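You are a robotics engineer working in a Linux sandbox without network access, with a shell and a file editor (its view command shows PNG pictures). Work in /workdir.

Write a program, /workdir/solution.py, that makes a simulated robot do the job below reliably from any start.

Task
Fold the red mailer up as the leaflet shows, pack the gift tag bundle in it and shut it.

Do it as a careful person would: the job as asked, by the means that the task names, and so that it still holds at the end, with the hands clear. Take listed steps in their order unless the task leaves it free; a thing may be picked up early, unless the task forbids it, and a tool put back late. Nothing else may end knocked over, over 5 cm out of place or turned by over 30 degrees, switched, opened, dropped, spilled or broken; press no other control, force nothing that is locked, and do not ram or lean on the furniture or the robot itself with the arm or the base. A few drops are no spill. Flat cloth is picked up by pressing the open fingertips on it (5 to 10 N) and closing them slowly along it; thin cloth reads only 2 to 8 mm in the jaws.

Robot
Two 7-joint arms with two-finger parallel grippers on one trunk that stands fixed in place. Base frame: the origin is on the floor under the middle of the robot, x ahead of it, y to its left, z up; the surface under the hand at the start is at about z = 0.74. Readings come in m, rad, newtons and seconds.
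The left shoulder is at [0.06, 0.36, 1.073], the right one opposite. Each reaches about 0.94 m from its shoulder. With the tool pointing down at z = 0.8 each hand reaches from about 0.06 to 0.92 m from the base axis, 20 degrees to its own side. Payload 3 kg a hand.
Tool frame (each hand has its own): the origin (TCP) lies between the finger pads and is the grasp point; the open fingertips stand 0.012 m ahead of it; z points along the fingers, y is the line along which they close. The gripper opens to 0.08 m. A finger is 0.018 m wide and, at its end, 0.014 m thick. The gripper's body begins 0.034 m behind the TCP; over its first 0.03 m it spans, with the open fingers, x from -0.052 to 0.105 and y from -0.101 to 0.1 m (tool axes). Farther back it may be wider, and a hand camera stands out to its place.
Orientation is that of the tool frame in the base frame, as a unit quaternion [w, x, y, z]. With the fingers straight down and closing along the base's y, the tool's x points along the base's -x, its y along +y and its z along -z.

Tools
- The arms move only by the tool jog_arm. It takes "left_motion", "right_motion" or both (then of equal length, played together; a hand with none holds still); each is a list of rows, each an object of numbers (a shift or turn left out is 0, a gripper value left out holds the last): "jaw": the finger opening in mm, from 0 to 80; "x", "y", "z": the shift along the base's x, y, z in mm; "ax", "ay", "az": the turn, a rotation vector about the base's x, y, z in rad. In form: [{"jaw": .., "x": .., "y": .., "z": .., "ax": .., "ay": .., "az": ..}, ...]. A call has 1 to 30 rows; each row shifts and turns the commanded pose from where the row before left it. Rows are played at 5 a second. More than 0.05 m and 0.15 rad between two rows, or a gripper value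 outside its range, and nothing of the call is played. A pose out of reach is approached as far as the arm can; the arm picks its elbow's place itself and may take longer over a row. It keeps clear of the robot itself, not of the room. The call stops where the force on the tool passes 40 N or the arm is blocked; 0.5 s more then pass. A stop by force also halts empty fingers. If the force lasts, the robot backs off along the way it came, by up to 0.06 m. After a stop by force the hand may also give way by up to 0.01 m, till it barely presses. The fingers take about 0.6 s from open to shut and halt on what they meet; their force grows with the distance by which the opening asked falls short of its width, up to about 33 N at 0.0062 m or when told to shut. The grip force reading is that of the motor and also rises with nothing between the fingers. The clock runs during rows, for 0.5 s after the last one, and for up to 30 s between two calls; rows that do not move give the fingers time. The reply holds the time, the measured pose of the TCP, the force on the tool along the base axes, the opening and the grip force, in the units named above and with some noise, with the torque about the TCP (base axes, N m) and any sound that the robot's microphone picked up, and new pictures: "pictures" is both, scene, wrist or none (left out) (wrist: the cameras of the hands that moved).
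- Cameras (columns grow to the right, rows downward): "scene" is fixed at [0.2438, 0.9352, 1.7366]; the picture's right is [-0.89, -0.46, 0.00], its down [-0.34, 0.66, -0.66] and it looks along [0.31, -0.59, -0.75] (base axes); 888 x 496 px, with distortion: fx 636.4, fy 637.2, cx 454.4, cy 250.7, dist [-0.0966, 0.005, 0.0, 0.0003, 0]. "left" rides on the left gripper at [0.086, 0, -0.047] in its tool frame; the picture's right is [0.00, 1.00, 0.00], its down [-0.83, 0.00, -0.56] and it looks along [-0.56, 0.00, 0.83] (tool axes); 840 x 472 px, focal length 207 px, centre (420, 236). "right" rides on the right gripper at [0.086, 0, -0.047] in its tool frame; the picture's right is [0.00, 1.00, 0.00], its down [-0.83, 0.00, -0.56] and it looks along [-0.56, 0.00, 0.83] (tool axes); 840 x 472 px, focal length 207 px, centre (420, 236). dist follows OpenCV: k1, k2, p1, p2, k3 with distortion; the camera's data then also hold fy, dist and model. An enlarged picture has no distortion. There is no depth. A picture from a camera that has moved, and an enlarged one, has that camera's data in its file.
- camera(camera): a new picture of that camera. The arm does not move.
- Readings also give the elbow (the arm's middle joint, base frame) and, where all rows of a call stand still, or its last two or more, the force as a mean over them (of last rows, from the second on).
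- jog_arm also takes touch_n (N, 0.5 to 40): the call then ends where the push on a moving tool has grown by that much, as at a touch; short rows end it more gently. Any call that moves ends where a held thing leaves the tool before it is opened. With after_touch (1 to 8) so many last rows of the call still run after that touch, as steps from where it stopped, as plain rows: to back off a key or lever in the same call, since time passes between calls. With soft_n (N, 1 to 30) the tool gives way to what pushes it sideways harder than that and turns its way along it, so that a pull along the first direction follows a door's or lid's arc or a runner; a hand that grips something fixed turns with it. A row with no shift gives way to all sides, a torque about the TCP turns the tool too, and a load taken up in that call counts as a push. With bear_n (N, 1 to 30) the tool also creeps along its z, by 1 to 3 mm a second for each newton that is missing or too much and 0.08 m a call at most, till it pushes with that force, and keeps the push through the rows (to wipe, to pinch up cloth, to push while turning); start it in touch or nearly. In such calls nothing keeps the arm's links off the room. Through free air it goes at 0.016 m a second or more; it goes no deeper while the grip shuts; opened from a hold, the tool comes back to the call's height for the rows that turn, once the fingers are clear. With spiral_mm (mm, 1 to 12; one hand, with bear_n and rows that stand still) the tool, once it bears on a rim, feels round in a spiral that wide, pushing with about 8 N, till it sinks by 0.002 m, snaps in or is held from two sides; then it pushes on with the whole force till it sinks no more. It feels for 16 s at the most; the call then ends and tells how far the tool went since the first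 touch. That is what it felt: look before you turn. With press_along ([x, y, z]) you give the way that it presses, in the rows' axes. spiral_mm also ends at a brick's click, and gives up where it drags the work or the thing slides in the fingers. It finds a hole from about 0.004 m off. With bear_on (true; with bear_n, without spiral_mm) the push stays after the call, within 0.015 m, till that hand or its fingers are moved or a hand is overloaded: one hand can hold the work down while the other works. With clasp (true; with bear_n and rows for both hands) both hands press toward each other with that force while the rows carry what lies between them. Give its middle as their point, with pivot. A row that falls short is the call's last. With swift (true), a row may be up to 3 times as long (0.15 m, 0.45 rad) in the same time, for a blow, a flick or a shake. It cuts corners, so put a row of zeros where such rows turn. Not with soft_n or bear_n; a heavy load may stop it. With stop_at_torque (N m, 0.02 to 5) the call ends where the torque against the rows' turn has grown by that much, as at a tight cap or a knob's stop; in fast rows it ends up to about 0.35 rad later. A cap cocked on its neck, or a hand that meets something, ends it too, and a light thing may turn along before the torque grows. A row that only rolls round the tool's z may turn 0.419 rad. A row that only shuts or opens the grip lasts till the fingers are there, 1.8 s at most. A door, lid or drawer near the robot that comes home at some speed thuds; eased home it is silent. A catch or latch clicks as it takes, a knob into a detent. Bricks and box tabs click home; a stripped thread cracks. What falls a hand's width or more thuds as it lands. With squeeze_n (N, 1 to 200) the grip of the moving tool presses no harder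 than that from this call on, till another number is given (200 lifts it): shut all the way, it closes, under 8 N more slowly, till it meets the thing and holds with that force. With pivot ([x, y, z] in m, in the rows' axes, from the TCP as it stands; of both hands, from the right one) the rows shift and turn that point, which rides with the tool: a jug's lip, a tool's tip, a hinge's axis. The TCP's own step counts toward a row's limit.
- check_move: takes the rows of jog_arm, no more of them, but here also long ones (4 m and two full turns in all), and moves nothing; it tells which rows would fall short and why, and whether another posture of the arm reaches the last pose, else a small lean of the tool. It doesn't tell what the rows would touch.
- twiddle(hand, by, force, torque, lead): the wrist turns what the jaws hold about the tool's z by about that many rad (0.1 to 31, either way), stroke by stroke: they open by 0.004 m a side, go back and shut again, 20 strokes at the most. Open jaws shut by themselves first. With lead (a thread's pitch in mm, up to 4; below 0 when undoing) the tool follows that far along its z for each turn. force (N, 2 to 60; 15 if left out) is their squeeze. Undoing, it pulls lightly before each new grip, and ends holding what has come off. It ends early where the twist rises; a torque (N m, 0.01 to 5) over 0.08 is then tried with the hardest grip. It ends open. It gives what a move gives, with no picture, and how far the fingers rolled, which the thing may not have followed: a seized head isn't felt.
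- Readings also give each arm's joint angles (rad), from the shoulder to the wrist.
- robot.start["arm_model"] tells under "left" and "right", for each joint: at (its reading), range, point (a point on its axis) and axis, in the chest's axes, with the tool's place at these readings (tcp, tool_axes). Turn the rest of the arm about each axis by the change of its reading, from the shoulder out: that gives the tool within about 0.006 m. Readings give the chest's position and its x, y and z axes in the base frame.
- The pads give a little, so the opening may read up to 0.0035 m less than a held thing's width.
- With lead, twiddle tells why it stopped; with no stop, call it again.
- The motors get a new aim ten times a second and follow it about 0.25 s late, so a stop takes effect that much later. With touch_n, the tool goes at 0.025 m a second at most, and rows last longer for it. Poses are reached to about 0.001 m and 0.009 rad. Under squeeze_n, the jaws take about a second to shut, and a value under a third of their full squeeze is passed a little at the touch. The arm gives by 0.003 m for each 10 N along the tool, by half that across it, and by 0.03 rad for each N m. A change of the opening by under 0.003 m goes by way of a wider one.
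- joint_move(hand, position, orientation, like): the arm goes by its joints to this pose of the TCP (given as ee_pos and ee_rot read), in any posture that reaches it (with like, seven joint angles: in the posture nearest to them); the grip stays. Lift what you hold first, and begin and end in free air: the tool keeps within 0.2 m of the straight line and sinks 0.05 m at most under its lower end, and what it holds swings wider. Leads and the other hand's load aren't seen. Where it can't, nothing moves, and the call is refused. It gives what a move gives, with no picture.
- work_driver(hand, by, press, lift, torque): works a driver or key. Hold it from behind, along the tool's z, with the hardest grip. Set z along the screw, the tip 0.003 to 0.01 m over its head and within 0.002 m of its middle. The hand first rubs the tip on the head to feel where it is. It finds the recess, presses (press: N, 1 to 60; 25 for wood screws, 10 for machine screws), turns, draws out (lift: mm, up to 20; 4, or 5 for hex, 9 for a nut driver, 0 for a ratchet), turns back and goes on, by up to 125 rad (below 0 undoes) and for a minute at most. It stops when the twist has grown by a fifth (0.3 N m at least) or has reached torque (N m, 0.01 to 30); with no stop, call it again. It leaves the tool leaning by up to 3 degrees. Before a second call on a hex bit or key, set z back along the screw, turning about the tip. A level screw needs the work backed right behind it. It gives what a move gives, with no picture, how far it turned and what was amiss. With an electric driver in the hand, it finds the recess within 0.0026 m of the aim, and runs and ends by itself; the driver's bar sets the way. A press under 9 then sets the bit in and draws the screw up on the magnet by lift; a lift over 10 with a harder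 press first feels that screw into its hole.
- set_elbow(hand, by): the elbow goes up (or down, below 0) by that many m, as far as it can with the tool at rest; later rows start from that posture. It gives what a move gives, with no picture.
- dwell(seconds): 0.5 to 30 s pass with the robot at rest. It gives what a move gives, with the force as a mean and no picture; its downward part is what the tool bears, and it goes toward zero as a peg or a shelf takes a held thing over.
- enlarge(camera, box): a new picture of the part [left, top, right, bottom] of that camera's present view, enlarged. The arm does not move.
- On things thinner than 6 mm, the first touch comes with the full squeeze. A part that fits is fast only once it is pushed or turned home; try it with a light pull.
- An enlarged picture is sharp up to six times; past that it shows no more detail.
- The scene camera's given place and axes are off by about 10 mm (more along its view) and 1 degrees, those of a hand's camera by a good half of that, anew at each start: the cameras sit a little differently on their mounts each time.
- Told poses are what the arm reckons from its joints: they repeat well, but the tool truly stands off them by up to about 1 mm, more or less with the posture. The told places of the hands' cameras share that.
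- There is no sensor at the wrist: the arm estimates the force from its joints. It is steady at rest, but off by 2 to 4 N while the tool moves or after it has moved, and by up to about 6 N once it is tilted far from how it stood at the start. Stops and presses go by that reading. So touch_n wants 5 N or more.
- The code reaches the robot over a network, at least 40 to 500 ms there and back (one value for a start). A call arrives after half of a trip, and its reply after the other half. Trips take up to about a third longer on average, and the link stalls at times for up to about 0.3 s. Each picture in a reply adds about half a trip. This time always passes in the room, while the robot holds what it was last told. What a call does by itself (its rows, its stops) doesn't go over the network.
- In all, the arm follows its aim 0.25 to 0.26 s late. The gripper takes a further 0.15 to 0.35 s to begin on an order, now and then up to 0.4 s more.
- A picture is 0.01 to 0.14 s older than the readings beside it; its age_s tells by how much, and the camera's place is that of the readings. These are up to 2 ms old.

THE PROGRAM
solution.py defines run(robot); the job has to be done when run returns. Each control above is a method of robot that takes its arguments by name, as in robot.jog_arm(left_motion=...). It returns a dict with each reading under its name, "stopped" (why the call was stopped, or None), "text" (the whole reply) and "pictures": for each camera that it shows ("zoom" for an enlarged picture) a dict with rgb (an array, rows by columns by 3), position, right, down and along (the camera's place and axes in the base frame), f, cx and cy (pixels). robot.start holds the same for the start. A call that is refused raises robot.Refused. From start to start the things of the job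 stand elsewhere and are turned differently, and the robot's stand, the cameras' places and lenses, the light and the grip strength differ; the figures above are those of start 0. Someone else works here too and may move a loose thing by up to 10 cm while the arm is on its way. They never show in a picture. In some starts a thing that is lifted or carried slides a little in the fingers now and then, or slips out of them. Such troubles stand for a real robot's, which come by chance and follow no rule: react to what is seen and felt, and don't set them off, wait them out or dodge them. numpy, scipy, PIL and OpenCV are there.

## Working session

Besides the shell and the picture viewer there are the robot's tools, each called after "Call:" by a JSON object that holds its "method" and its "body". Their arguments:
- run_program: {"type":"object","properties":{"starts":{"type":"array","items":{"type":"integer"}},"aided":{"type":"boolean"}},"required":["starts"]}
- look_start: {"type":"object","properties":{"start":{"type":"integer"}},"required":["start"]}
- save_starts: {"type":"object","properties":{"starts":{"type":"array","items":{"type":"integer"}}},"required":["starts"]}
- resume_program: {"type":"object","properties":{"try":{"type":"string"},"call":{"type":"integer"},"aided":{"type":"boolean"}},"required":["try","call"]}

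Start 0 reads:
t: 0.0
left_ee_pos: [0.537, 0.384, 1.0812]
left_ee_rot: [0.0, 0.0, 1.0, 0.0]
left_wrist_force: [0.0, 0.0, 0.0]
left_wrist_torque: [0.0, 0.0, 0.0]
left_width: 0.08
left_grip_force: 0.1
left_joint angles: [-0.042, -0.216, -0.009, 2.286, -0.002, 1.072, -0.049]
left_elbow: [0.0728, 0.3611, 1.3989]
right_ee_pos: [0.5759, -0.1017, 1.0541]
right_ee_rot: [-0.001, 0.002, 1.0, 0.0]
right_wrist_force: [0.0, 0.0, 0.0]
right_wrist_torque: [0.0, 0.0, 0.0]
right_width: 0.08
right_grip_force: 0.1
right_joint angles: [0.377, 0.103, 0.089, 1.984, -0.01, 1.056, 0.475]
right_elbow: [0.163, -0.3109, 1.3788]
chest position: [0.0001, 0.0001, 1.073]
chest axes: [[1.0, -0.0002, 0.0], [0.0002, 1.0, 0.0], [0.0, 0.0, 1.0]]
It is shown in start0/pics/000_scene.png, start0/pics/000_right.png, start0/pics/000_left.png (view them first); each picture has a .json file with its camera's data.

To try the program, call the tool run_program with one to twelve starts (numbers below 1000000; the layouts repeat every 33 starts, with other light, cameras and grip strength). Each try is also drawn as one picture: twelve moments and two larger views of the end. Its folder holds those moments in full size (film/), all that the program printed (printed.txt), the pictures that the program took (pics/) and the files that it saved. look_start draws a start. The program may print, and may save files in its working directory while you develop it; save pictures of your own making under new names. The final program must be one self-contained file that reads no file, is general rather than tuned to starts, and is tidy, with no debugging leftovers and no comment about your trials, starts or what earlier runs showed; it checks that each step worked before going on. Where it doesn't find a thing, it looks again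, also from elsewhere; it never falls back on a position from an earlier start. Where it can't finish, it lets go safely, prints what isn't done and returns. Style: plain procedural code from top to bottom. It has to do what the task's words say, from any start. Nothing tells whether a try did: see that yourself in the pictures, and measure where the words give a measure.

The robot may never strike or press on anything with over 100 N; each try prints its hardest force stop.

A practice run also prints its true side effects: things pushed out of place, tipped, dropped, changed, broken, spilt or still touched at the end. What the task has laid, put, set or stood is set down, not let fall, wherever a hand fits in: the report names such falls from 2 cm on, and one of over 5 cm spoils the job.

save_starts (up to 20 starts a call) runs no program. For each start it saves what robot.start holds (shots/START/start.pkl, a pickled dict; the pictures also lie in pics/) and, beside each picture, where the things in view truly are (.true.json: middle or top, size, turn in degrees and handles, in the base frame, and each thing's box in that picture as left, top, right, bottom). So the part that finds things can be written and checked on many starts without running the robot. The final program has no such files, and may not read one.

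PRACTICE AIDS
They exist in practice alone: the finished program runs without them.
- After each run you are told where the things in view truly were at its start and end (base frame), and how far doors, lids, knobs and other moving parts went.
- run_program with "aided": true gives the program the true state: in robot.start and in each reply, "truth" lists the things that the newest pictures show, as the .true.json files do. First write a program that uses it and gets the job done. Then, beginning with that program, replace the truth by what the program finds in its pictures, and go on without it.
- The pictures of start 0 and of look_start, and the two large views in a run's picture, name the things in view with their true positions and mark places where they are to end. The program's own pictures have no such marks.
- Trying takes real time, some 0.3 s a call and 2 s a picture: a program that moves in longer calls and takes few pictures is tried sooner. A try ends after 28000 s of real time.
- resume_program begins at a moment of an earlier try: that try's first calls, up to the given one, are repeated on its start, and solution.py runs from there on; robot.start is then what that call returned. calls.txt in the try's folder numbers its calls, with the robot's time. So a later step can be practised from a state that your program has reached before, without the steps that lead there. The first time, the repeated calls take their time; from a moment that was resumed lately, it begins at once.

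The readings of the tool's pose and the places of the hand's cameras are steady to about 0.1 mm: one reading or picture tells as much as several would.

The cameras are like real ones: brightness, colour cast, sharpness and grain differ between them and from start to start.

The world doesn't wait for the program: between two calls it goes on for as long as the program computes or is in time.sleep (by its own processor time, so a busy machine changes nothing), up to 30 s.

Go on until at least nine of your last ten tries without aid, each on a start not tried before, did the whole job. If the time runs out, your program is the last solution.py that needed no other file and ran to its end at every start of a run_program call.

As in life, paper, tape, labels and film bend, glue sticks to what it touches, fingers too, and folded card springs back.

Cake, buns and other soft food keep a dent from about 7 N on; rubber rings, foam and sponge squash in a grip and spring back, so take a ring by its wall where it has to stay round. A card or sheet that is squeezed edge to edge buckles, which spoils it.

```bash
cd /workdir; ls -laR . | head -50; cat start0/pics/*.json
```

```text
.:
total 16
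drwxr-xr-x  4 agent agent 4096 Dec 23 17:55 .
drwxr-xr-x 22 root  root  4096 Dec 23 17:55 ..
drwxr-xr-x  2 agent agent 4096 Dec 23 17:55 pics
drwxr-xr-x  3 agent agent 4096 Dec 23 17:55 start0

./pics:
total 8
drwxr-xr-x 2 agent agent 4096 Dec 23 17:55 .
drwxr-xr-x 4 agent agent 4096 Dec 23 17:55 ..

./start0:
total 12
drwxr-xr-x 3 agent agent 4096 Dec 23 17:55 .
drwxr-xr-x 4 agent agent 4096 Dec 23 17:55 ..
drwxr-xr-x 2 agent agent 4096 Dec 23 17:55 pics

./start0/pics:
total 1812
drwxr-xr-x 2 agent agent   4096 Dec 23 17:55 .
drwxr-xr-x 3 agent agent   4096 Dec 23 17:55 ..
-rw-r--r-- 1 agent agent    194 Jan  1  1970 000_left.json
-rw-r--r-- 1 agent agent 531249 Jan  1  1970 000_left.png
-rw-r--r-- 1 agent agent    197 Jan  1  1970 000_right.json
-rw-r--r-- 1 agent agent 628221 Jan  1  1970 000_right.png
-rw-r--r-- 1 agent agent    273 Jan  1  1970 000_scene.json
-rw-r--r-- 1 agent agent 671540 Jan  1  1970 000_scene.png
{"position": [0.4509, 0.3837, 1.128], "right": [-0.0003, 1.0, 0.0011], "down": [0.8275, -0.0003, 0.5615], "along": [0.5615, 0.001, -0.8275], "f": 206.8, "cx": 420.0, "cy": 236.0, "age_s": 0.108}{"position": [0.4904, -0.1016, 1.1017], "right": [0.0025, 1.0, 0.0012], "down": [0.8288, -0.0027, 0.5596], "along": [0.5596, -0.0004, -0.8288], "f": 206.8, "cx": 420.0, "cy": 236.0, "age_s": 0.092}{"position": [0.2438, 0.9352, 1.7366], "right": [-0.8881, -0.4597, 0.0], "down": [-0.3436, 0.6638, -0.6643], "along": [0.3053, -0.5899, -0.7475], "f": 636.4, "cx": 454.4, "cy": 250.7, "fy": 637.2, "dist": [-0.0966, 0.005, 0.0, 0.0003, 0], "model": "radial", "age_s": 0.105}
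```

View /workdir/start0/pics/000_scene.png

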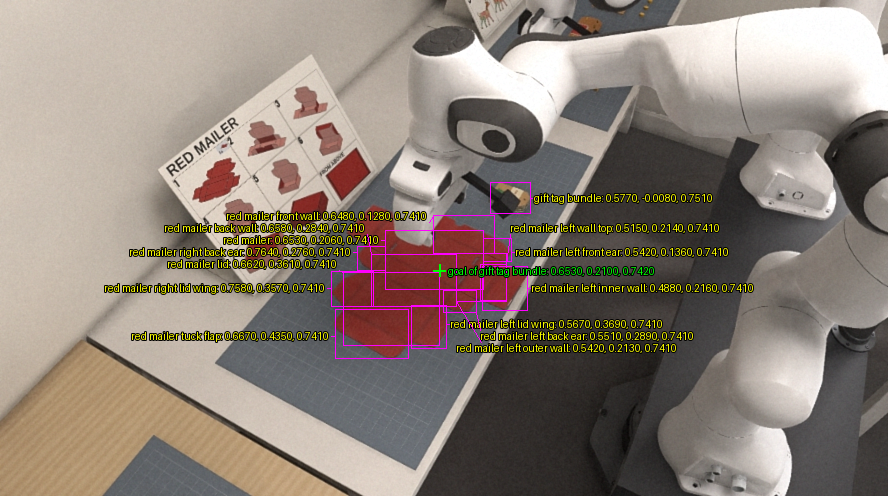

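View /workdir/start0/pics/000_right.png

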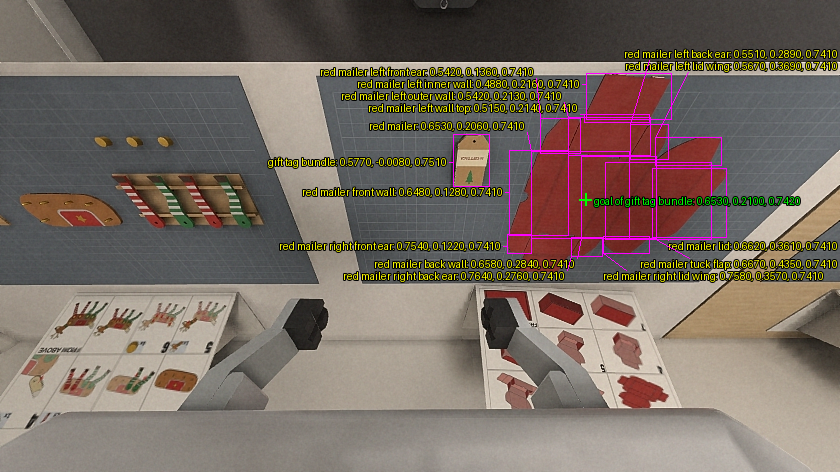

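View /workdir/start0/pics/000_left.png

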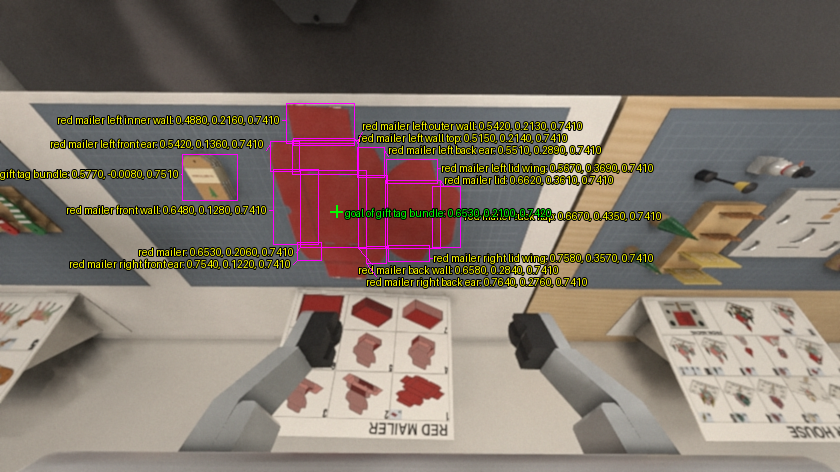

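Call:
{"method": "save_starts", "body": {"starts": [0,1,2,3,4,5,6,7,8,9,10,11,12,13,14,15,16,17,18,19]}}

```text
shots/0: start.pkl, pics/000_scene.true.json, pics/000_right.true.json, pics/000_left.true.json
shots/1: start.pkl, pics/000_scene.true.json, pics/000_right.true.json, pics/000_left.true.json
shots/2: start.pkl, pics/000_scene.true.json, pics/000_right.true.json, pics/000_left.true.json
shots/3: start.pkl, pics/000_scene.true.json, pics/000_right.true.json, pics/000_left.true.json
shots/4: start.pkl, pics/000_scene.true.json, pics/000_right.true.json, pics/000_left.true.json
shots/5: start.pkl, pics/000_scene.true.json, pics/000_right.true.json, pics/000_left.true.json
shots/6: start.pkl, pics/000_scene.true.json, pics/000_right.true.json, pics/000_left.true.json
shots/7: start.pkl, pics/000_scene.true.json, pics/000_right.true.json, pics/000_left.true.json
shots/8: start.pkl, pics/000_scene.true.json, pics/000_right.true.json, pics/000_left.true.json
shots/9: start.pkl, pics/000_scene.true.json, pics/000_right.true.json, pics/000_left.true.json
shots/10: start.pkl, pics/000_scene.true.json, pics/000_right.true.json, pics/000_left.true.json
shots/11: start.pkl, pics/000_scene.true.json, pics/000_right.true.json, pics/000_left.true.json
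shots/12: start.pkl, pics/000_scene.true.json, pics/000_right.true.json, pics/000_left.true.json
shots/13: start.pkl, pics/000_scene.true.json, pics/000_right.true.json, pics/000_left.true.json
shots/14: start.pkl, pics/000_scene.true.json, pics/000_right.true.json, pics/000_left.true.json
shots/15: start.pkl, pics/000_scene.true.json, pics/000_right.true.json, pics/000_left.true.json
shots/16: start.pkl, pics/000_scene.true.json, pics/000_right.true.json, pics/000_left.true.json
shots/17: start.pkl, pics/000_scene.true.json, pics/000_right.true.json, pics/000_left.true.json
shots/18: start.pkl, pics/000_scene.true.json, pics/000_right.true.json, pics/000_left.true.json
shots/19: start.pkl, pics/000_scene.true.json, pics/000_right.true.json, pics/000_left.true.json
```

```bash
cd /workdir; ls -R shots | head -30; cat shots/0/pics/000_left.true.json; nproc; free -g; python3 -c "import cv2, scipy, numpy; print(cv2.__version__, scipy.__version__, numpy.__version__)"; pip list 2>/dev/null
```

```text
shots:
0
1
10
11
12
13
14
15
16
17
18
19
2
3
4
5
6
7
8
9

shots/0:
pics
start.pkl

shots/0/pics:
000_left.json
000_left.png
000_left.true.json
{"time_s": 0.0, "things": [{"name": "red mailer", "centre": [0.653, 0.206, 0.741], "size": [0.171, 0.107, 0.002], "yaw": -4.0, "tilt": 0, "foot_top_z": [0.74, 0.742], "box": [300, 170, 366, 247]}, {"name": "gift tag bundle", "centre": [0.577, -0.008, 0.751], "size": [0.081, 0.049, 0.022], "yaw": 180.0, "tilt": 0, "foot_top_z": [0.74, 0.761], "box": [182, 154, 237, 200]}, {"name": "red mailer inside", "top": [0.653, 0.21, 0.742], "size": [0.132, 0.081], "yaw": -4.0}, {"name": "red mailer left lid wing", "centre": [0.567, 0.369, 0.741], "handles": [[0.552, 0.382, 0.741]], "moves": "turns", "axis": [0.06, 1.0, 0.0], "pivot": [0.585, 0.365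, 0.741], "now": 0.0, "shut_open": [90.0, 0.0], "box": [386, 159, 437, 183]}, {"name": "red mailer left back ear", "centre": [0.551, 0.289, 0.741], "handles": [[0.533, 0.286, 0.741]], "moves": "turns", "axis": [0.06, 1.0, 0.0], "pivot": [0.574, 0.29, 0.741], "now": 0.0, "shut_open": [90.0, 0.0], "box": [357, 147, 384, 177]}, {"name": "red mailer lid", "centre": [0.662, 0.361, 0.741], "moves": "turns", "axis": [1.0, -0.06, 0.0], "pivot": [0.659, 0.309, 0.741], "now": -0.0, "shut_open": [90.0, 0.0], "box": [385, 180, 440, 248]}, {"name": "red mailer tuck flap", "centre": [0.667, 0.435, 0.741], "handles": [[0.668, 0.45, 0.741]], "moves": "turns", "axis": [1.0, -0.06, 0.0], "pivot": [0.666, 0.413, 0.741], "now": -0.0, "shut_open": [90.0, 0.0], "box": [432, 186, 460, 247]}, {"name": "red mailer back wall", "centre": [0.658, 0.284, 0.741], "moves": "turns", "axis": [1.0, -0.06, 0.0], "pivot": [0.656, 0.259, 0.741], "now": -0.0, "shut_open": [90.0, 0.0], "box": [358, 175, 387, 248]}, {"name": "red mailer left wall top", "centre": [0.515, 0.214, 0.741], "moves": "turns", "axis": [0.06, 1.0, 0.0], "pivot": [0.517, 0.214, 0.741], "now": 0.0, "shut_open": [90.0, 0.0], "box": [293, 138, 354, 145]}, {"name": "red mailer left outer wall", "centre": [0.542, 0.213, 0.741], "moves": "turns", "axis": [0.06, 1.0, 0.0], "pivot": [0.567, 0.211, 0.741], "now": -0.0, "shut_open": [90.0, 0.0], "box": [292, 140, 358, 174]}, {"name": "red mailer left inner wall", "centre": [0.488, 0.216, 0.741], "handles": [[0.471, 0.217, 0.741]], "moves": "turns", "axis": [0.06, 1.0, 0.0], "pivot": [0.512, 0.214, 0.741], "now": 0.0, "shut_open": [90.0, 0.0], "box": [286, 103, 354, 143]}, {"name": "red mailer left front ear", "centre": [0.542, 0.136, 0.741], "handles": [[0.524, 0.141, 0.741]], "moves": "turns", "axis":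 [0.06, 1.0, 0.0], "pivot": [0.565, 0.132, 0.741], "now": -0.0, "shut_open": [90.0, 0.0], "box": [270, 141, 299, 171]}, {"name": "red mailer front wall", "centre": [0.648, 0.128, 0.741], "moves": "turns", "axis": [-1.0, 0.06, 0.0], "pivot": [0.649, 0.152, 0.741], "now": 0.0, "shut_open": [90.0, 0.0], "box": [273, 169, 318, 244]}, {"name": "red mailer right lid wing", "centre": [0.758, 0.357, 0.741], "handles": [[0.774, 0.368, 0.741]], "moves": "turns", "axis": [-0.06, -1.0, 0.0], "pivot": [0.74, 0.356, 0.741], "now": 0.0, "shut_open": [90.0, 0.0], "box": [388, 245, 429, 261]}, {"name": "red mailer right back ear", "centre": [0.764, 0.276, 0.741], "handles": [[0.782, 0.271, 0.741]], "moves": "turns", "axis": [-0.06, -1.0, 0.0], "pivot": [0.741, 0.279, 0.741], "now": 0.0, "shut_open": [90.0, 0.0], "box": [366, 246, 386, 263]}, {"name": "red mailer right front ear", "centre": [0.754, 0.122, 0.741], "handles": [[0.773, 0.125, 0.741]], "moves": "turns", "axis": [-0.06, -1.0, 0.0], "pivot": [0.731, 0.122, 0.741], "now": -0.0, "shut_open": [90.0, 0.0], "box": [297, 242, 321, 260]}]}2
               total        used        free      shared  buff/cache   available
Mem:               3           0           3           0           0           3
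Swap:              0           0           0
4.12.0 1.16.1 2.3.5
```

Call:
{"method": "save_starts", "body": {"starts": [20,21,22,23,24,25,26,27,28,29,30,31,32]}}

```text
shots/20: start.pkl, pics/000_scene.true.json, pics/000_right.true.json, pics/000_left.true.json
shots/21: start.pkl, pics/000_scene.true.json, pics/000_right.true.json, pics/000_left.true.json
shots/22: start.pkl, pics/000_scene.true.json, pics/000_right.true.json, pics/000_left.true.json
shots/23: start.pkl, pics/000_scene.true.json, pics/000_right.true.json, pics/000_left.true.json
shots/24: start.pkl, pics/000_scene.true.json, pics/000_right.true.json, pics/000_left.true.json
shots/25: start.pkl, pics/000_scene.true.json, pics/000_right.true.json, pics/000_left.true.json
shots/26: start.pkl, pics/000_scene.true.json, pics/000_right.true.json, pics/000_left.true.json
shots/27: start.pkl, pics/000_scene.true.json, pics/000_right.true.json, pics/000_left.true.json
shots/28: start.pkl, pics/000_scene.true.json, pics/000_right.true.json, pics/000_left.true.json
shots/29: start.pkl, pics/000_scene.true.json, pics/000_right.true.json, pics/000_left.true.json
shots/30: start.pkl, pics/000_scene.true.json, pics/000_right.true.json, pics/000_left.true.json
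shots/31: start.pkl, pics/000_scene.true.json, pics/000_right.true.json, pics/000_left.true.json
shots/32: start.pkl, pics/000_scene.true.json, pics/000_right.true.json, pics/000_left.true.json
```

```bash
cd /workdir; cat > /tmp/a.py <<'E'
import json,glob,pickle,numpy as np
for s in range(33):
    th={}
    for c in ['scene','left','right']:
        try:
            for t in json.load(open(f'shots/{s}/pics/000_{c}.true.json'))['things']: th[t['name']]=t
        except Exception as e: pass
    st=pickle.load(open(f'shots/{s}/start.pkl','rb'))
    m=[n for n in th if 'mailer' not in n]
    mm=[th[n] for n in th if n.endswith('mailer')]
    print(s,[(t['name'],t['centre'],t['size'],t['yaw']) for t in mm],[(n,th[n].get('centre'),th[n].get('size'),th[n].get('yaw')) for n in m], np.round(st['left_ee_pos'],2),np.round(st['right_ee_pos'],2))
st=pickle.load(open(f'shots/0/start.pkl','rb'))
for k,v in st.items():
    if k!='pictures': print(k,v)
print({k:(v if k!='rgb' else v.shape) for k,v in st['pictures']['scene'].items()})
E
python3 /tmp/a.py
```

```text
0 [('red mailer', [0.653, 0.206, 0.741], [0.171, 0.107, 0.002], -4.0)] [('gift tag bundle', [0.577, -0.008, 0.751], [0.081, 0.049, 0.022], 180.0)] [0.54 0.38 1.08] [ 0.58 -0.1   1.05]
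1 [('red mailer', [0.579, 0.161, 0.741], [0.171, 0.107, 0.002], -94.0)] [('gift tag bundle', [0.718, -0.128, 0.751], [0.081, 0.049, 0.022], -59.0), ('reindeer hind leg', [0.602, -0.49, 0.754], [0.029, 0.105, 0.004], -90.0)] [0.55 0.4  1.01] [ 0.57 -0.21  1.08]
2 [('red mailer', [0.529, 0.229, 0.741], [0.171, 0.107, 0.002], 25.0)] [('gift tag bundle', [0.725, 0.016, 0.751], [0.081, 0.049, 0.022], -122.0)] [0.47 0.46 1.02] [ 0.41 -0.06  1.07]
3 [('red mailer', [0.59, -0.023, 0.741], [0.171, 0.107, 0.002], -94.0)] [('gift tag bundle', [0.798, -0.225, 0.751], [0.081, 0.049, 0.022], -57.0)] [0.53 0.21 1.02] [ 0.43 -0.3   1.06]
4 [('red mailer', [0.604, 0.182, 0.741], [0.171, 0.107, 0.002], -116.0)] [('gift tag bundle', [0.683, -0.028, 0.752], [0.081, 0.049, 0.022], -109.0), ('reindeer hind leg', [0.602, -0.439, 0.754], [0.029, 0.105, 0.004], -90.0)] [0.56 0.32 1.05] [ 0.58 -0.15  0.99]
5 [('red mailer', [0.66, 0.12, 0.741], [0.171, 0.107, 0.002], -70.0)] [('gift tag bundle', [0.729, -0.083, 0.752], [0.081, 0.049, 0.022], 65.0), ('reindeer hind leg', [0.652, -0.44, 0.754], [0.029, 0.105, 0.004], -90.0), ('reindeer foreleg', [0.652, -0.497, 0.754], [0.024, 0.104, 0.004], -90.0)] [0.47 0.21 1.04] [ 0.65 -0.24  1.07]
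6 [('red mailer', [0.65, 0.033, 0.741], [0.171, 0.107, 0.002], -12.0)] [('gift tag bundle', [0.719, -0.18, 0.751], [0.081, 0.049, 0.022], 89.0)] [0.58 0.25 1.07] [ 0.54 -0.27  1.  ]
7 [('red mailer', [0.594, -0.028, 0.741], [0.171, 0.107, 0.002], -93.0)] [('gift tag bundle', [0.753, -0.244, 0.751], [0.081, 0.049, 0.022], 155.0)] [0.56 0.15 1.05] [ 0.56 -0.27  1.  ]
8 [('red mailer', [0.62, -0.023, 0.741], [0.171, 0.107, 0.002], -125.0)] [('gift tag bundle', [0.721, -0.182, 0.753], [0.081, 0.049, 0.022], 35.0), ('reindeer hind leg', [0.702, -0.539, 0.754], [0.029, 0.105, 0.004], -90.0), ('reindeer foreleg', [0.702, -0.597, 0.754], [0.024, 0.104, 0.004], -90.0), ('ribbed rest', [0.702, -0.625, 0.746], [0.104, 0.224, 0.012], 0.0)] [0.6  0.22 1.07] [ 0.34 -0.67  0.97]
9 [('red mailer', [0.583, 0.178, 0.741], [0.171, 0.107, 0.002], -28.0)] [('gift tag bundle', [0.609, -0.099, 0.751], [0.081, 0.049, 0.022], -25.0)] [0.49 0.38 1.07] [ 0.53 -0.12  0.99]
10 [('red mailer', [0.667, -0.009, 0.741], [0.171, 0.107, 0.002], 7.0)] [('gift tag bundle', [0.791, -0.174, 0.751], [0.081, 0.049, 0.022], 18.0)] [0.47 0.21 1.05] [ 0.58 -0.24  1.02]
11 [('red mailer', [0.525, -0.088, 0.741], [0.171, 0.107, 0.002], -20.0)] [('gift tag bundle', [0.628, -0.337, 0.751], [0.081, 0.049, 0.022], -155.0)] [0.48 0.04 0.98] [ 0.52 -0.35  1.  ]
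12 [('red mailer', [0.587, 0.108, 0.741], [0.171, 0.107, 0.002], -43.0)] [('gift tag bundle', [0.634, -0.118, 0.751], [0.081, 0.049, 0.022], 140.0)] [0.52 0.26 1.03] [ 0.5  -0.22  1.04]
13 [('red mailer', [0.554, 0.076, 0.741], [0.171, 0.107, 0.002], -118.0)] [('gift tag bundle', [0.743, -0.147, 0.751], [0.081, 0.049, 0.022], 67.0)] [0.49 0.18 1.04] [ 0.58 -0.29  1.06]
14 [('red mailer', [0.534, 0.185, 0.741], [0.171, 0.107, 0.002], -87.0)] [('gift tag bundle', [0.668, -0.098, 0.751], [0.081, 0.049, 0.022], -52.0)] [0.46 0.38 0.98] [ 0.65 -0.12  1.04]
15 [('red mailer', [0.595, 0.052, 0.741], [0.171, 0.107, 0.002], -17.0)] [('gift tag bundle', [0.664, -0.204, 0.751], [0.081, 0.049, 0.022], 82.0)] [0.6  0.18 0.98] [ 0.55 -0.31  0.98]
16 [('red mailer', [0.598, 0.052, 0.741], [0.171, 0.107, 0.002], -79.0)] [('gift tag bundle', [0.737, -0.147, 0.751], [0.081, 0.049, 0.022], 112.0)] [0.59 0.31 1.07] [ 0.56 -0.18  1.04]
17 [('red mailer', [0.654, 0.069, 0.741], [0.171, 0.107, 0.002], -44.0)] [('gift tag bundle', [0.831, -0.132, 0.751], [0.081, 0.049, 0.022], -99.0), ('reindeer hind leg', [0.652, -0.54, 0.754], [0.029, 0.105, 0.004], -90.0)] [0.54 0.25 1.02] [ 0.58 -0.28  1.  ]
18 [('red mailer', [0.67, 0.179, 0.741], [0.171, 0.107, 0.002], -34.0)] [('gift tag bundle', [0.847, -0.064, 0.751], [0.081, 0.049, 0.022], -34.0)] [0.6  0.35 1.04] [ 0.54 -0.12  1.01]
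19 [('red mailer', [0.594, 0.008, 0.741], [0.171, 0.107, 0.002], -14.0)] [('gift tag bundle', [0.626, -0.174, 0.751], [0.081, 0.049, 0.022], -8.0)] [0.5  0.2  0.98] [ 0.5  -0.24  0.98]
20 [('red mailer', [0.618, -0.087, 0.741], [0.171, 0.107, 0.002], -16.0)] [('gift tag bundle', [0.629, -0.283, 0.751], [0.081, 0.049, 0.022], -47.0), ('reindeer hind leg', [0.602, -0.589, 0.754], [0.029, 0.105, 0.004], -90.0), ('reindeer foreleg', [0.602, -0.647, 0.754], [0.024, 0.104, 0.004], -90.0)] [0.48 0.06 1.02] [ 0.52 -0.41  1.02]
21 [('red mailer', [0.689, 0.185, 0.741], [0.171, 0.107, 0.002], -30.0)] [('gift tag bundle', [0.765, -0.018, 0.751], [0.081, 0.049, 0.022], 25.0)] [0.51 0.39 1.05] [ 0.66 -0.12  1.03]
22 [('red mailer', [0.586, 0.067, 0.741], [0.171, 0.107, 0.002], 68.0)] [('gift tag bundle', [0.73, -0.16, 0.751], [0.081, 0.049, 0.022], -162.0)] [0.61 0.27 1.04] [ 0.48 -0.24  0.97]
23 [('red mailer', [0.644, -0.004, 0.741], [0.171, 0.107, 0.002], -49.0)] [('gift tag bundle', [0.845, -0.224, 0.751], [0.081, 0.049, 0.022], 98.0)] [0.5  0.14 1.03] [ 0.5  -0.29  1.03]
24 [('red mailer', [0.675, 0.006, 0.741], [0.171, 0.107, 0.002], 16.0)] [('gift tag bundle', [0.714, -0.203, 0.751], [0.081, 0.049, 0.022], 148.0)] [0.63 0.16 1.05] [ 0.49 -0.31  1.04]
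25 [('red mailer', [0.552, 0.117, 0.741], [0.171, 0.107, 0.002], 114.0)] [('gift tag bundle', [0.713, -0.109, 0.751], [0.081, 0.049, 0.022], 83.0)] [0.55 0.28 1.03] [ 0.49 -0.17  1.01]
26 [('red mailer', [0.586, 0.178, 0.741], [0.171, 0.107, 0.002], 9.0)] [('gift tag bundle', [0.67, -0.147, 0.751], [0.081, 0.049, 0.022], -121.0)] [0.51 0.39 1.06] [ 0.48 -0.07  1.02]
27 [('red mailer', [0.623, -0.002, 0.741], [0.171, 0.107, 0.002], -93.0)] [('gift tag bundle', [0.718, -0.264, 0.751], [0.081, 0.049, 0.022], -164.0)] [0.58 0.15 1.02] [ 0.46 -0.3   0.99]
28 [('red mailer', [0.621, 0.175, 0.741], [0.171, 0.107, 0.002], -87.0)] [('gift tag bundle', [0.712, -0.157, 0.751], [0.081, 0.049, 0.022], -124.0)] [0.58 0.29 1.  ] [ 0.58 -0.12  1.03]
29 [('red mailer', [0.61, 0.027, 0.741], [0.171, 0.107, 0.002], -78.0)] [('gift tag bundle', [0.72, -0.236, 0.751], [0.081, 0.049, 0.022], -47.0)] [0.48 0.21 0.98] [ 0.49 -0.26  1.01]
30 [('red mailer', [0.633, 0.128, 0.741], [0.171, 0.107, 0.002], -161.0)] [('gift tag bundle', [0.681, -0.209, 0.751], [0.081, 0.049, 0.022], -147.0)] [0.62 0.3  1.05] [ 0.58 -0.21  1.06]
31 [('red mailer', [0.538, 0.059, 0.741], [0.171, 0.107, 0.002], -108.0)] [('gift tag bundle', [0.729, -0.124, 0.751], [0.081, 0.049, 0.022], 63.0)] [0.5  0.26 1.01] [ 0.65 -0.25  1.02]
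32 [('red mailer', [0.707, 0.117, 0.741], [0.171, 0.107, 0.002], 25.0)] [('gift tag bundle', [0.839, -0.082, 0.751], [0.081, 0.049, 0.022], 45.0), ('reindeer hind leg', [0.752, -0.49, 0.754], [0.029, 0.105, 0.004], -90.0)] [0.43 0.29 1.05] [ 0.56 -0.24  1.06]
stopped None
text t: 0.0
left_ee_pos: [0.537, 0.384, 1.0812]
left_ee_rot: [0.0, 0.0, 1.0, 0.0]
left_wrist_force: [0.0, 0.0, 0.0]
left_wrist_torque: [0.0, 0.0, 0.0]
left_width: 0.08
left_grip_force: 0.1
left_joint angles: [-0.042, -0.216, -0.009, 2.286, -0.002, 1.072, -0.049]
left_elbow: [0.0728, 0.3611, 1.3989]
right_ee_pos: [0.5759, -0.1017, 1.0541]
right_ee_rot: [-0.001, 0.002, 1.0, 0.0]
right_wrist_force: [0.0, 0.0, 0.0]
right_wrist_torque: [0.0, 0.0, 0.0]
right_width: 0.08
right_grip_force: 0.1
right_joint angles: [0.377, 0.103, 0.089, 1.984, -0.01, 1.056, 0.475]
right_elbow: [0.163, -0.3109, 1.3788]
chest position: [0.0001, 0.0001, 1.073]
chest axes: [[1.0, -0.0002, 0.0], [0.0002, 1.0, 0.0], [0.0, 0.0, 1.0]]
t 0.0
left_ee_pos [0.537, 0.384, 1.0812]
left_ee_rot [0.0, 0.0, 1.0, 0.0]
left_wrist_force [0.0, 0.0, 0.0]
left_wrist_torque [0.0, 0.0, 0.0]
left_width 0.08
left_grip_force 0.1
left_joint angles [-0.042, -0.216, -0.009, 2.286, -0.002, 1.072, -0.049]
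left_elbow [0.0728, 0.3611, 1.3989]
right_ee_pos [0.5759, -0.1017, 1.0541]
right_ee_rot [-0.001, 0.002, 1.0, 0.0]
right_wrist_force [0.0, 0.0, 0.0]
right_wrist_torque [0.0, 0.0, 0.0]
right_width 0.08
right_grip_force 0.1
right_joint angles [0.377, 0.103, 0.089, 1.984, -0.01, 1.056, 0.475]
right_elbow [0.163, -0.3109, 1.3788]
chest position [0.0001, 0.0001, 1.073]
chest axes [[1.0, -0.0002, 0.0], [0.0002, 1.0, 0.0], [0.0, 0.0, 1.0]]
arm_model {'left': {'at': [-0.04189, -0.21677, -0.0082, 2.28638, -0.00192, 1.07093, -0.04904], 'range': [[-2.86234, 2.86234], [-1.72788, 1.72788], [-2.86234, 2.86234], [0.10472, 3.03687], [-2.86234, 2.86234], [-0.57596, 3.12414], [-3.64774, 2.07694]], 'point': [[0.06, 0.36, 0.0], [0.06, 0.36, 0.0], [-0.0079, 0.3571, 0.3086], [0.0726, 0.3612, 0.3263], [0.4488, 0.3798, 0.215], [0.4488, 0.3798, 0.215], [0.5368, 0.3841, 0.1081]], 'axis': [[0.0, 0.0, -1.0], [-0.042, 0.9991, 0.0], [0.2148, 0.009, -0.9766], [-0.0499, 0.9988, -0.0018], [-0.877, -0.043, 0.4785], [-0.049, 0.9988, 0.0], [-0.0009, 0.0, 1.0]], 'slides': [False, False, False, False, False, False, False], 'tcp': [0.5369, 0.3841, 0.0081], 'tool_axes': [[-1.0, 0.0001, -0.0009], [0.0001, 1.0, 0.0], [0.0009, 0.0, -1.0]]}, 'right': {'at': [0.37717, 0.10297, 0.08971, 1.98426, -0.0096, 1.0561, 0.47386], 'range': [[-2.86234, 2.86234], [-1.72788, 1.72788], [-2.86234, 2.86234], [0.10472, 3.03687], [-2.86234, 2.86234], [-0.57596, 3.12414], [-3.64774, 2.07694]], 'point': [[0.06, -0.36, 0.0], [0.06, -0.36, 0.0], [0.0902, -0.348, 0.3143], [0.1634, -0.3111, 0.3059], [0.4977, -0.1416, 0.1882], [0.4977, -0.1416, 0.1882], [0.5759, -0.1017, 0.0811]], 'axis': [[0.0, 0.0, 1.0], [-0.3683, 0.9297, 0.0], [0.0955, 0.0378, 0.9947], [-0.4496, 0.8932, 0.0092], [0.7749, 0.3952, -0.4933], [-0.4539, 0.8911, 0.0008], [-0.0013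, 0.0002, -1.0]], 'slides': [False, False, False, False, False, False, False], 'tcp': [0.5758, -0.1016, -0.0189], 'tool_axes': [[-1.0, 0.0027, 0.0013], [0.0027, 1.0, 0.0002], [-0.0013, 0.0002, -1.0]]}}
{'position': array([0.2438, 0.9352, 1.7366]), 'right': array([-0.8881, -0.4597,  0.    ]), 'down': array([-0.3436,  0.6638, -0.6643]), 'along': array([ 0.3053, -0.5899, -0.7475]), 'f': 636.4, 'cx': 454.4, 'cy': 250.7, 'fy': 637.2, 'dist': array([-0.0966,  0.005 ,  0.    ,  0.0003,  0.    ]), 'model': 'radial', 'age_s': 0.105, 'rgb': (496, 888, 3)}
```

```bash
cd /workdir; cat > solution.py <<'E'
import numpy as np
from PIL import Image
def run(robot):
    def z(cam, box, name):
        r = robot.enlarge(camera=cam, box=box)
        Image.fromarray(r['pictures']['zoom']['rgb']).save(name+'.png')
    z('scene',[150,50,390,260],'leaf_all')
    z('scene',[160,110,300,230],'leaf_a')
    z('scene',[230,70,380,190],'leaf_b')
    z('scene',[200,150,380,260],'leaf_c')
    z('left',[260,95,470,290],'blank')
    r = robot.jog_arm(left_motion=[{'y':-35,'x':10}]*5, pictures='both')
    print(r['text'])
    z('left',[330,280,540,450],'leaf_d')
    z('left',[300,80,560,300],'blank2')
E
python3 - <<'E'
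from PIL import Image
ims=[Image.open(f'/workdir/shots/{s}/pics/000_scene.png').resize((592,331)) for s in range(1,13)]
W=Image.new('RGB',(592*3,331*4))
for i,im in enumerate(ims): W.paste(im,((i%3)*592,(i//3)*331))
W.save('/tmp/m.png')
E
```

```text
(no output)
```

Call:
{"method": "run_program", "body": {"starts": [0], "aided": true}}

```text
start 0: the program ran to its end; ended at 6 s after 8 calls; force stops 0; side effects: none; picture: runs/003_start0/film.png
truly, at the start (base frame, m): red mailer middle [0.653, 0.206, 0.741], turned -4.0 degrees; gift tag bundle middle [0.577, -0.008, 0.751], turned 180.0 degrees; red mailer inside top [0.653, 0.21, 0.742], turned -4.0 degrees; red mailer left lid wing middle [0.567, 0.369, 0.741], turned to 0.0 degrees (shut 90.0, open 0.0); red mailer left back ear middle [0.551, 0.289, 0.741], turned to 0.0 degrees (shut 90.0, open 0.0); red mailer lid middle [0.662, 0.361, 0.741], turned to -0.0 degrees (shut 90.0, open 0.0); red mailer tuck flap middle [0.667, 0.435, 0.741], turned to -0.0 degrees (shut 90.0, open 0.0); red mailer back wall middle [0.658, 0.284, 0.741], turned to -0.0 degrees (shut 90.0, open 0.0); red mailer left wall top middle [0.515, 0.214, 0.741], turned to 0.0 degrees (shut 90.0, open 0.0); red mailer left outer wall middle [0.542, 0.213, 0.741], turned to -0.0 degrees (shut 90.0, open 0.0); red mailer left inner wall middle [0.488, 0.216, 0.741], turned to 0.0 degrees (shut 90.0, open 0.0); red mailer left front ear middle [0.542, 0.136, 0.741], turned to -0.0 degrees (shut 90.0, open 0.0); red mailer front wall middle [0.648, 0.128, 0.741], turned to 0.0 degrees (shut 90.0, open 0.0); red mailer right lid wing middle [0.758, 0.357, 0.741], turned to 0.0 degrees (shut 90.0, open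 0.0); red mailer right back ear middle [0.764, 0.276, 0.741], turned to 0.0 degrees (shut 90.0, open 0.0); red mailer right front ear middle [0.754, 0.122, 0.741], turned to -0.0 degrees (shut 90.0, open 0.0)
truly, at the end (base frame, m): red mailer middle [0.653, 0.206, 0.741], turned -4.0 degrees; gift tag bundle middle [0.577, -0.008, 0.751], turned 180.0 degrees; red mailer inside top [0.653, 0.21, 0.742], turned -4.0 degrees; red mailer left outer wall middle [0.542, 0.213, 0.741], turned to -0.0 degrees (shut 90.0, open 0.0); red mailer left wall top middle [0.515, 0.214, 0.741], turned to 0.0 degrees (shut 90.0, open 0.0); red mailer left front ear middle [0.542, 0.136, 0.741], turned to -0.0 degrees (shut 90.0, open 0.0); red mailer left back ear middle [0.551, 0.289, 0.741], turned to 0.0 degrees (shut 90.0, open 0.0); red mailer left inner wall middle [0.488, 0.216, 0.741], turned to 0.0 degrees (shut 90.0, open 0.0); red mailer front wall middle [0.648, 0.128, 0.741], turned to 0.0 degrees (shut 90.0, open 0.0); red mailer back wall middle [0.658, 0.284, 0.741], turned to -0.0 degrees (shut 90.0, open 0.0); red mailer left lid wing middle [0.567, 0.369, 0.741], turned to 0.0 degrees (shut 90.0, open 0.0); red mailer lid middle [0.662, 0.361, 0.741], turned to -0.0 degrees (shut 90.0, open 0.0); red mailer right outer wall middle [0.763, 0.199, 0.741], turned to -0.0 degrees (shut 90.0, open 0.0); red mailer right front ear middle [0.754, 0.122, 0.741], turned to -0.0 degrees (shut 90.0, open 0.0); red mailer right back ear middle [0.764, 0.276, 0.741], turned to 0.0 degrees (shut 90.0, open 0.0); red mailer right wall top middle [0.791, 0.197, 0.741], turned to 0.0 degrees (shut 90.0, open 0.0)
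truly, parts that move: red mailer left lid wing turns from 90 (shut) to 0 (open) degrees: 0 at the start, 0 to 0 on the way, 0 at the end; red mailer left back ear turns from 90 (shut) to 0 (open) degrees: 0 at the start, 0 to 0 on the way, 0 at the end; red mailer lid turns from 90 (shut) to 0 (open) degrees: -0 at the start, -0 to -0 on the way, -0 at the end; red mailer tuck flap turns from 90 (shut) to 0 (open) degrees: -0 at the start, -0 to -0 on the way, -0 at the end; red mailer back wall turns from 90 (shut) to 0 (open) degrees: -0 at the start, -0 to -0 on the way, -0 at the end; red mailer left wall top turns from 90 (shut) to 0 (open) degrees: 0 at the start, 0 to 0 on the way, 0 at the end; red mailer left outer wall turns from 90 (shut) to 0 (open) degrees: -0 at the start, -0 to -0 on the way, -0 at the end; red mailer left inner wall turns from 90 (shut) to 0 (open) degrees: 0 at the start, 0 to 0 on the way, 0 at the end
t: 4.6
left_ee_pos: [0.5873, 0.2091, 1.0809]
left_ee_rot: [0.0, 0.0, 1.0, 0.001]
left_wrist_force: [-0.7, -1.0, -0.1]
left_wrist_torque: [0.08, -0.17, -0.33]
left_width: 0.08
left_grip_force: 0.0
left_joint angles: [0.103, -0.003, 0.176, 2.047, -0.002, 1.1, 0.281]
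left_elbow: [0.1381, 0.3371, 1.389]
right_ee_pos: [0.5758, -0.1016, 1.0542]
right_ee_rot: [-0.001, 0.002, 1.0, 0.0]
right_wrist_force: [-0.3, 0.5, 0.5]
right_wrist_torque: [-0.14, -0.06, 0.04]
right_width: 0.08
right_grip_force: 0.1
right_joint angles: [0.377, 0.103, 0.089, 1.984, -0.01, 1.056, 0.475]
right_elbow: [0.163, -0.3109, 1.3788]
left joints allow a turn about the tool's z of: [3.84, -1.745]
chest position: [-0.0, 0.0003, 1.073]
chest axes: [[1.0, -0.0001, 0.0001], [0.0001, 1.0, -0.0002], [-0.0001, 0.0002, 1.0]]
```

View /tmp/m.png

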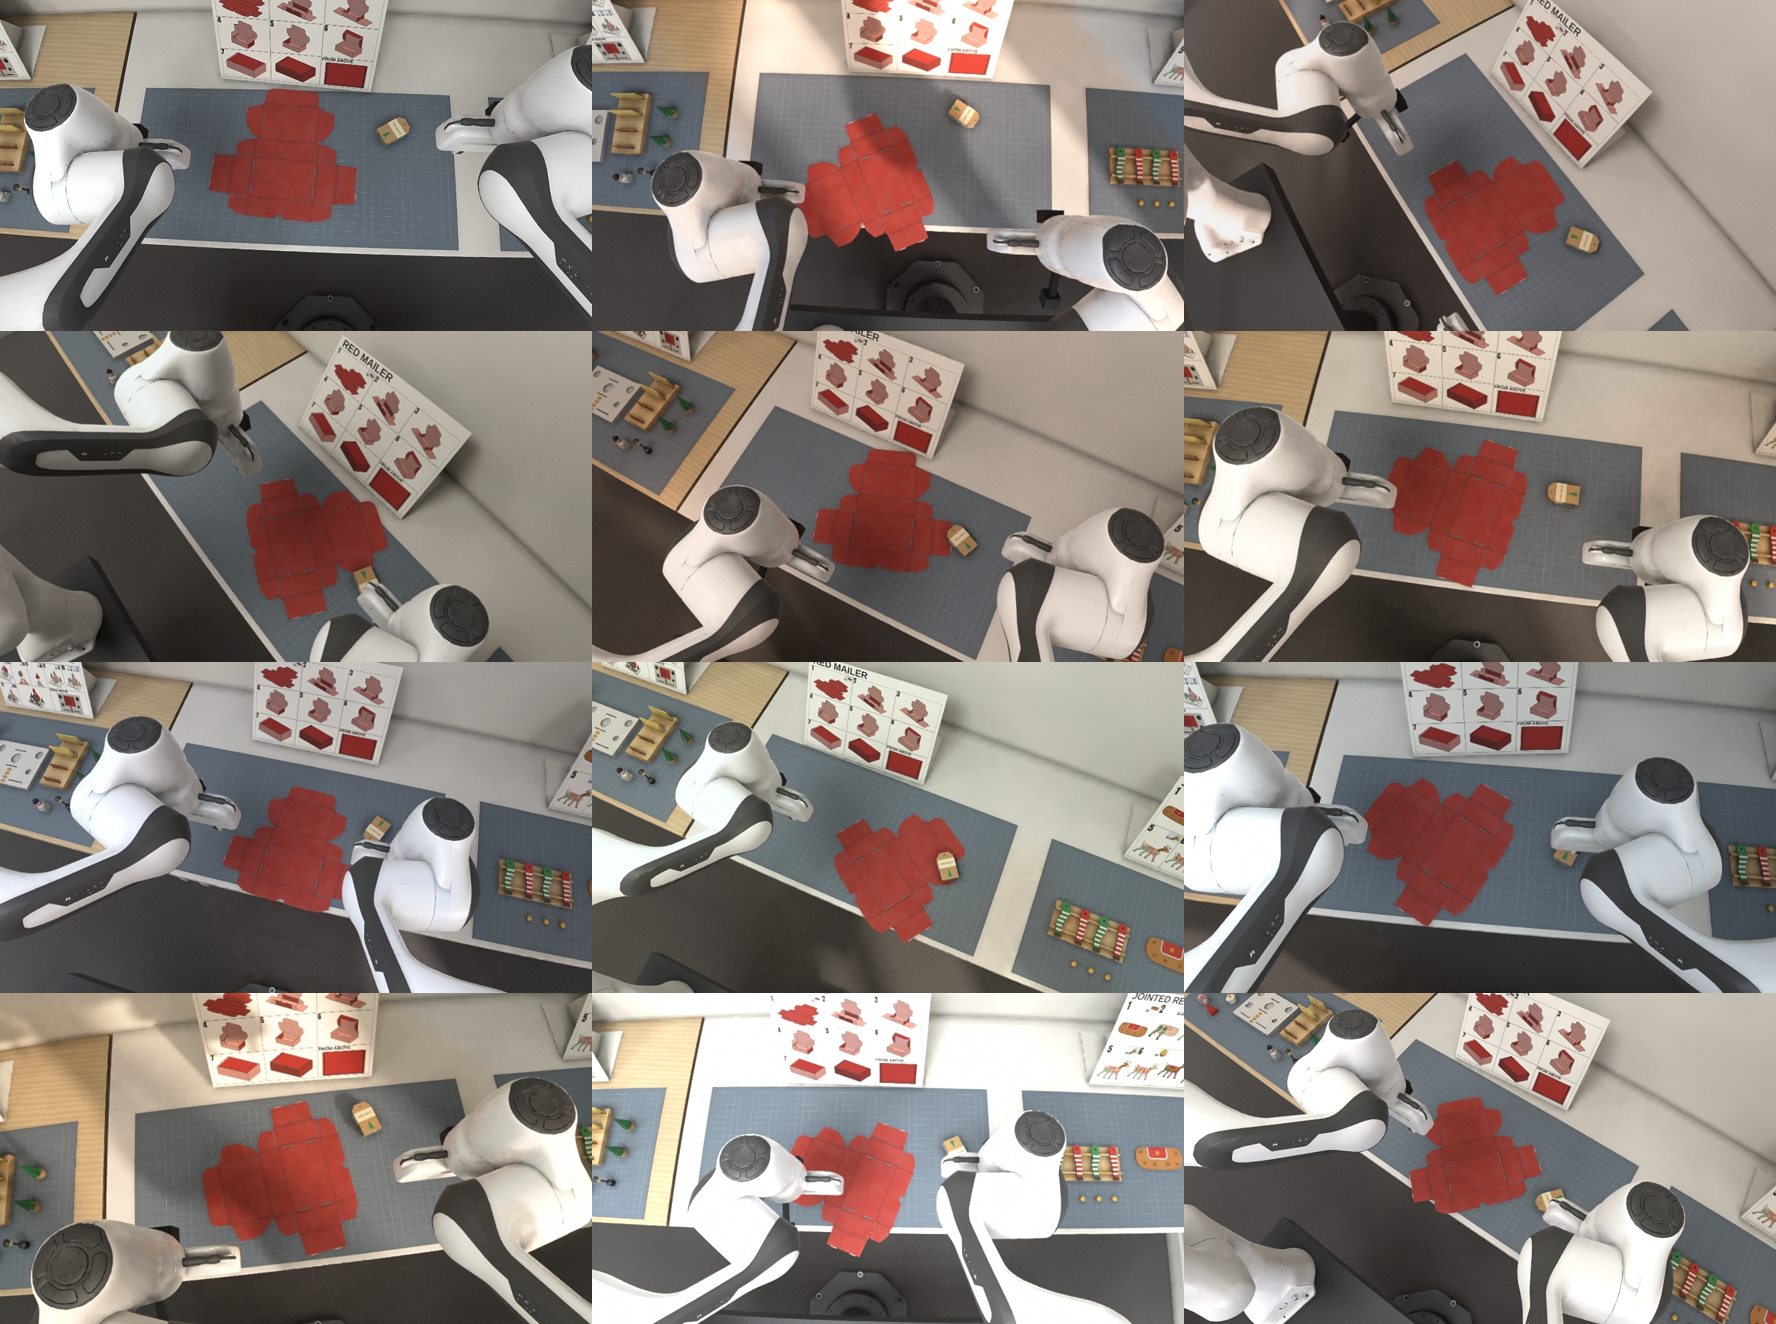

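```bash
cd /workdir; ls -R runs/003_start0 | head -60; cat runs/003_start0/calls.txt; python3 -c "
from PIL import Image
for n in ['leaf_all','leaf_d','blank2']: print(Image.open('runs/003_start0/'+n+'.png').size)"
```

```text
runs/003_start0:
blank.png
blank2.png
calls.txt
film
film.png
leaf_a.png
leaf_all.png
leaf_b.png
leaf_c.png
leaf_d.png
pics
printed.txt
solution.py

runs/003_start0/film:
00_0s.png
01_0s.png
02_0s.png
03_5s.png
04_5s.png
05_5s.png
06_5s.png
07_5s.png
08_5s.png
09_6s.png
10_6s.png
11_6s.png

runs/003_start0/pics:
000_left.json
000_left.png
000_right.json
000_right.png
000_scene.json
000_scene.png
001_zoom.json
001_zoom.png
002_zoom.json
002_zoom.png
003_zoom.json
003_zoom.png
004_zoom.json
004_zoom.png
005_zoom.json
005_zoom.png
006_left.json
006_left.png
006_scene.json
006_scene.png
007_zoom.json
007_zoom.png
008_zoom.json
008_zoom.png
1 0.1 s enlarge
2 0.7 s enlarge
3 1.3 s enlarge
4 1.9 s enlarge
5 2.5 s enlarge
6 4.6 s jog_arm
7 4.9 s enlarge
8 5.5 s enlarge
(888, 498)
(840, 472)
(840, 472)
```

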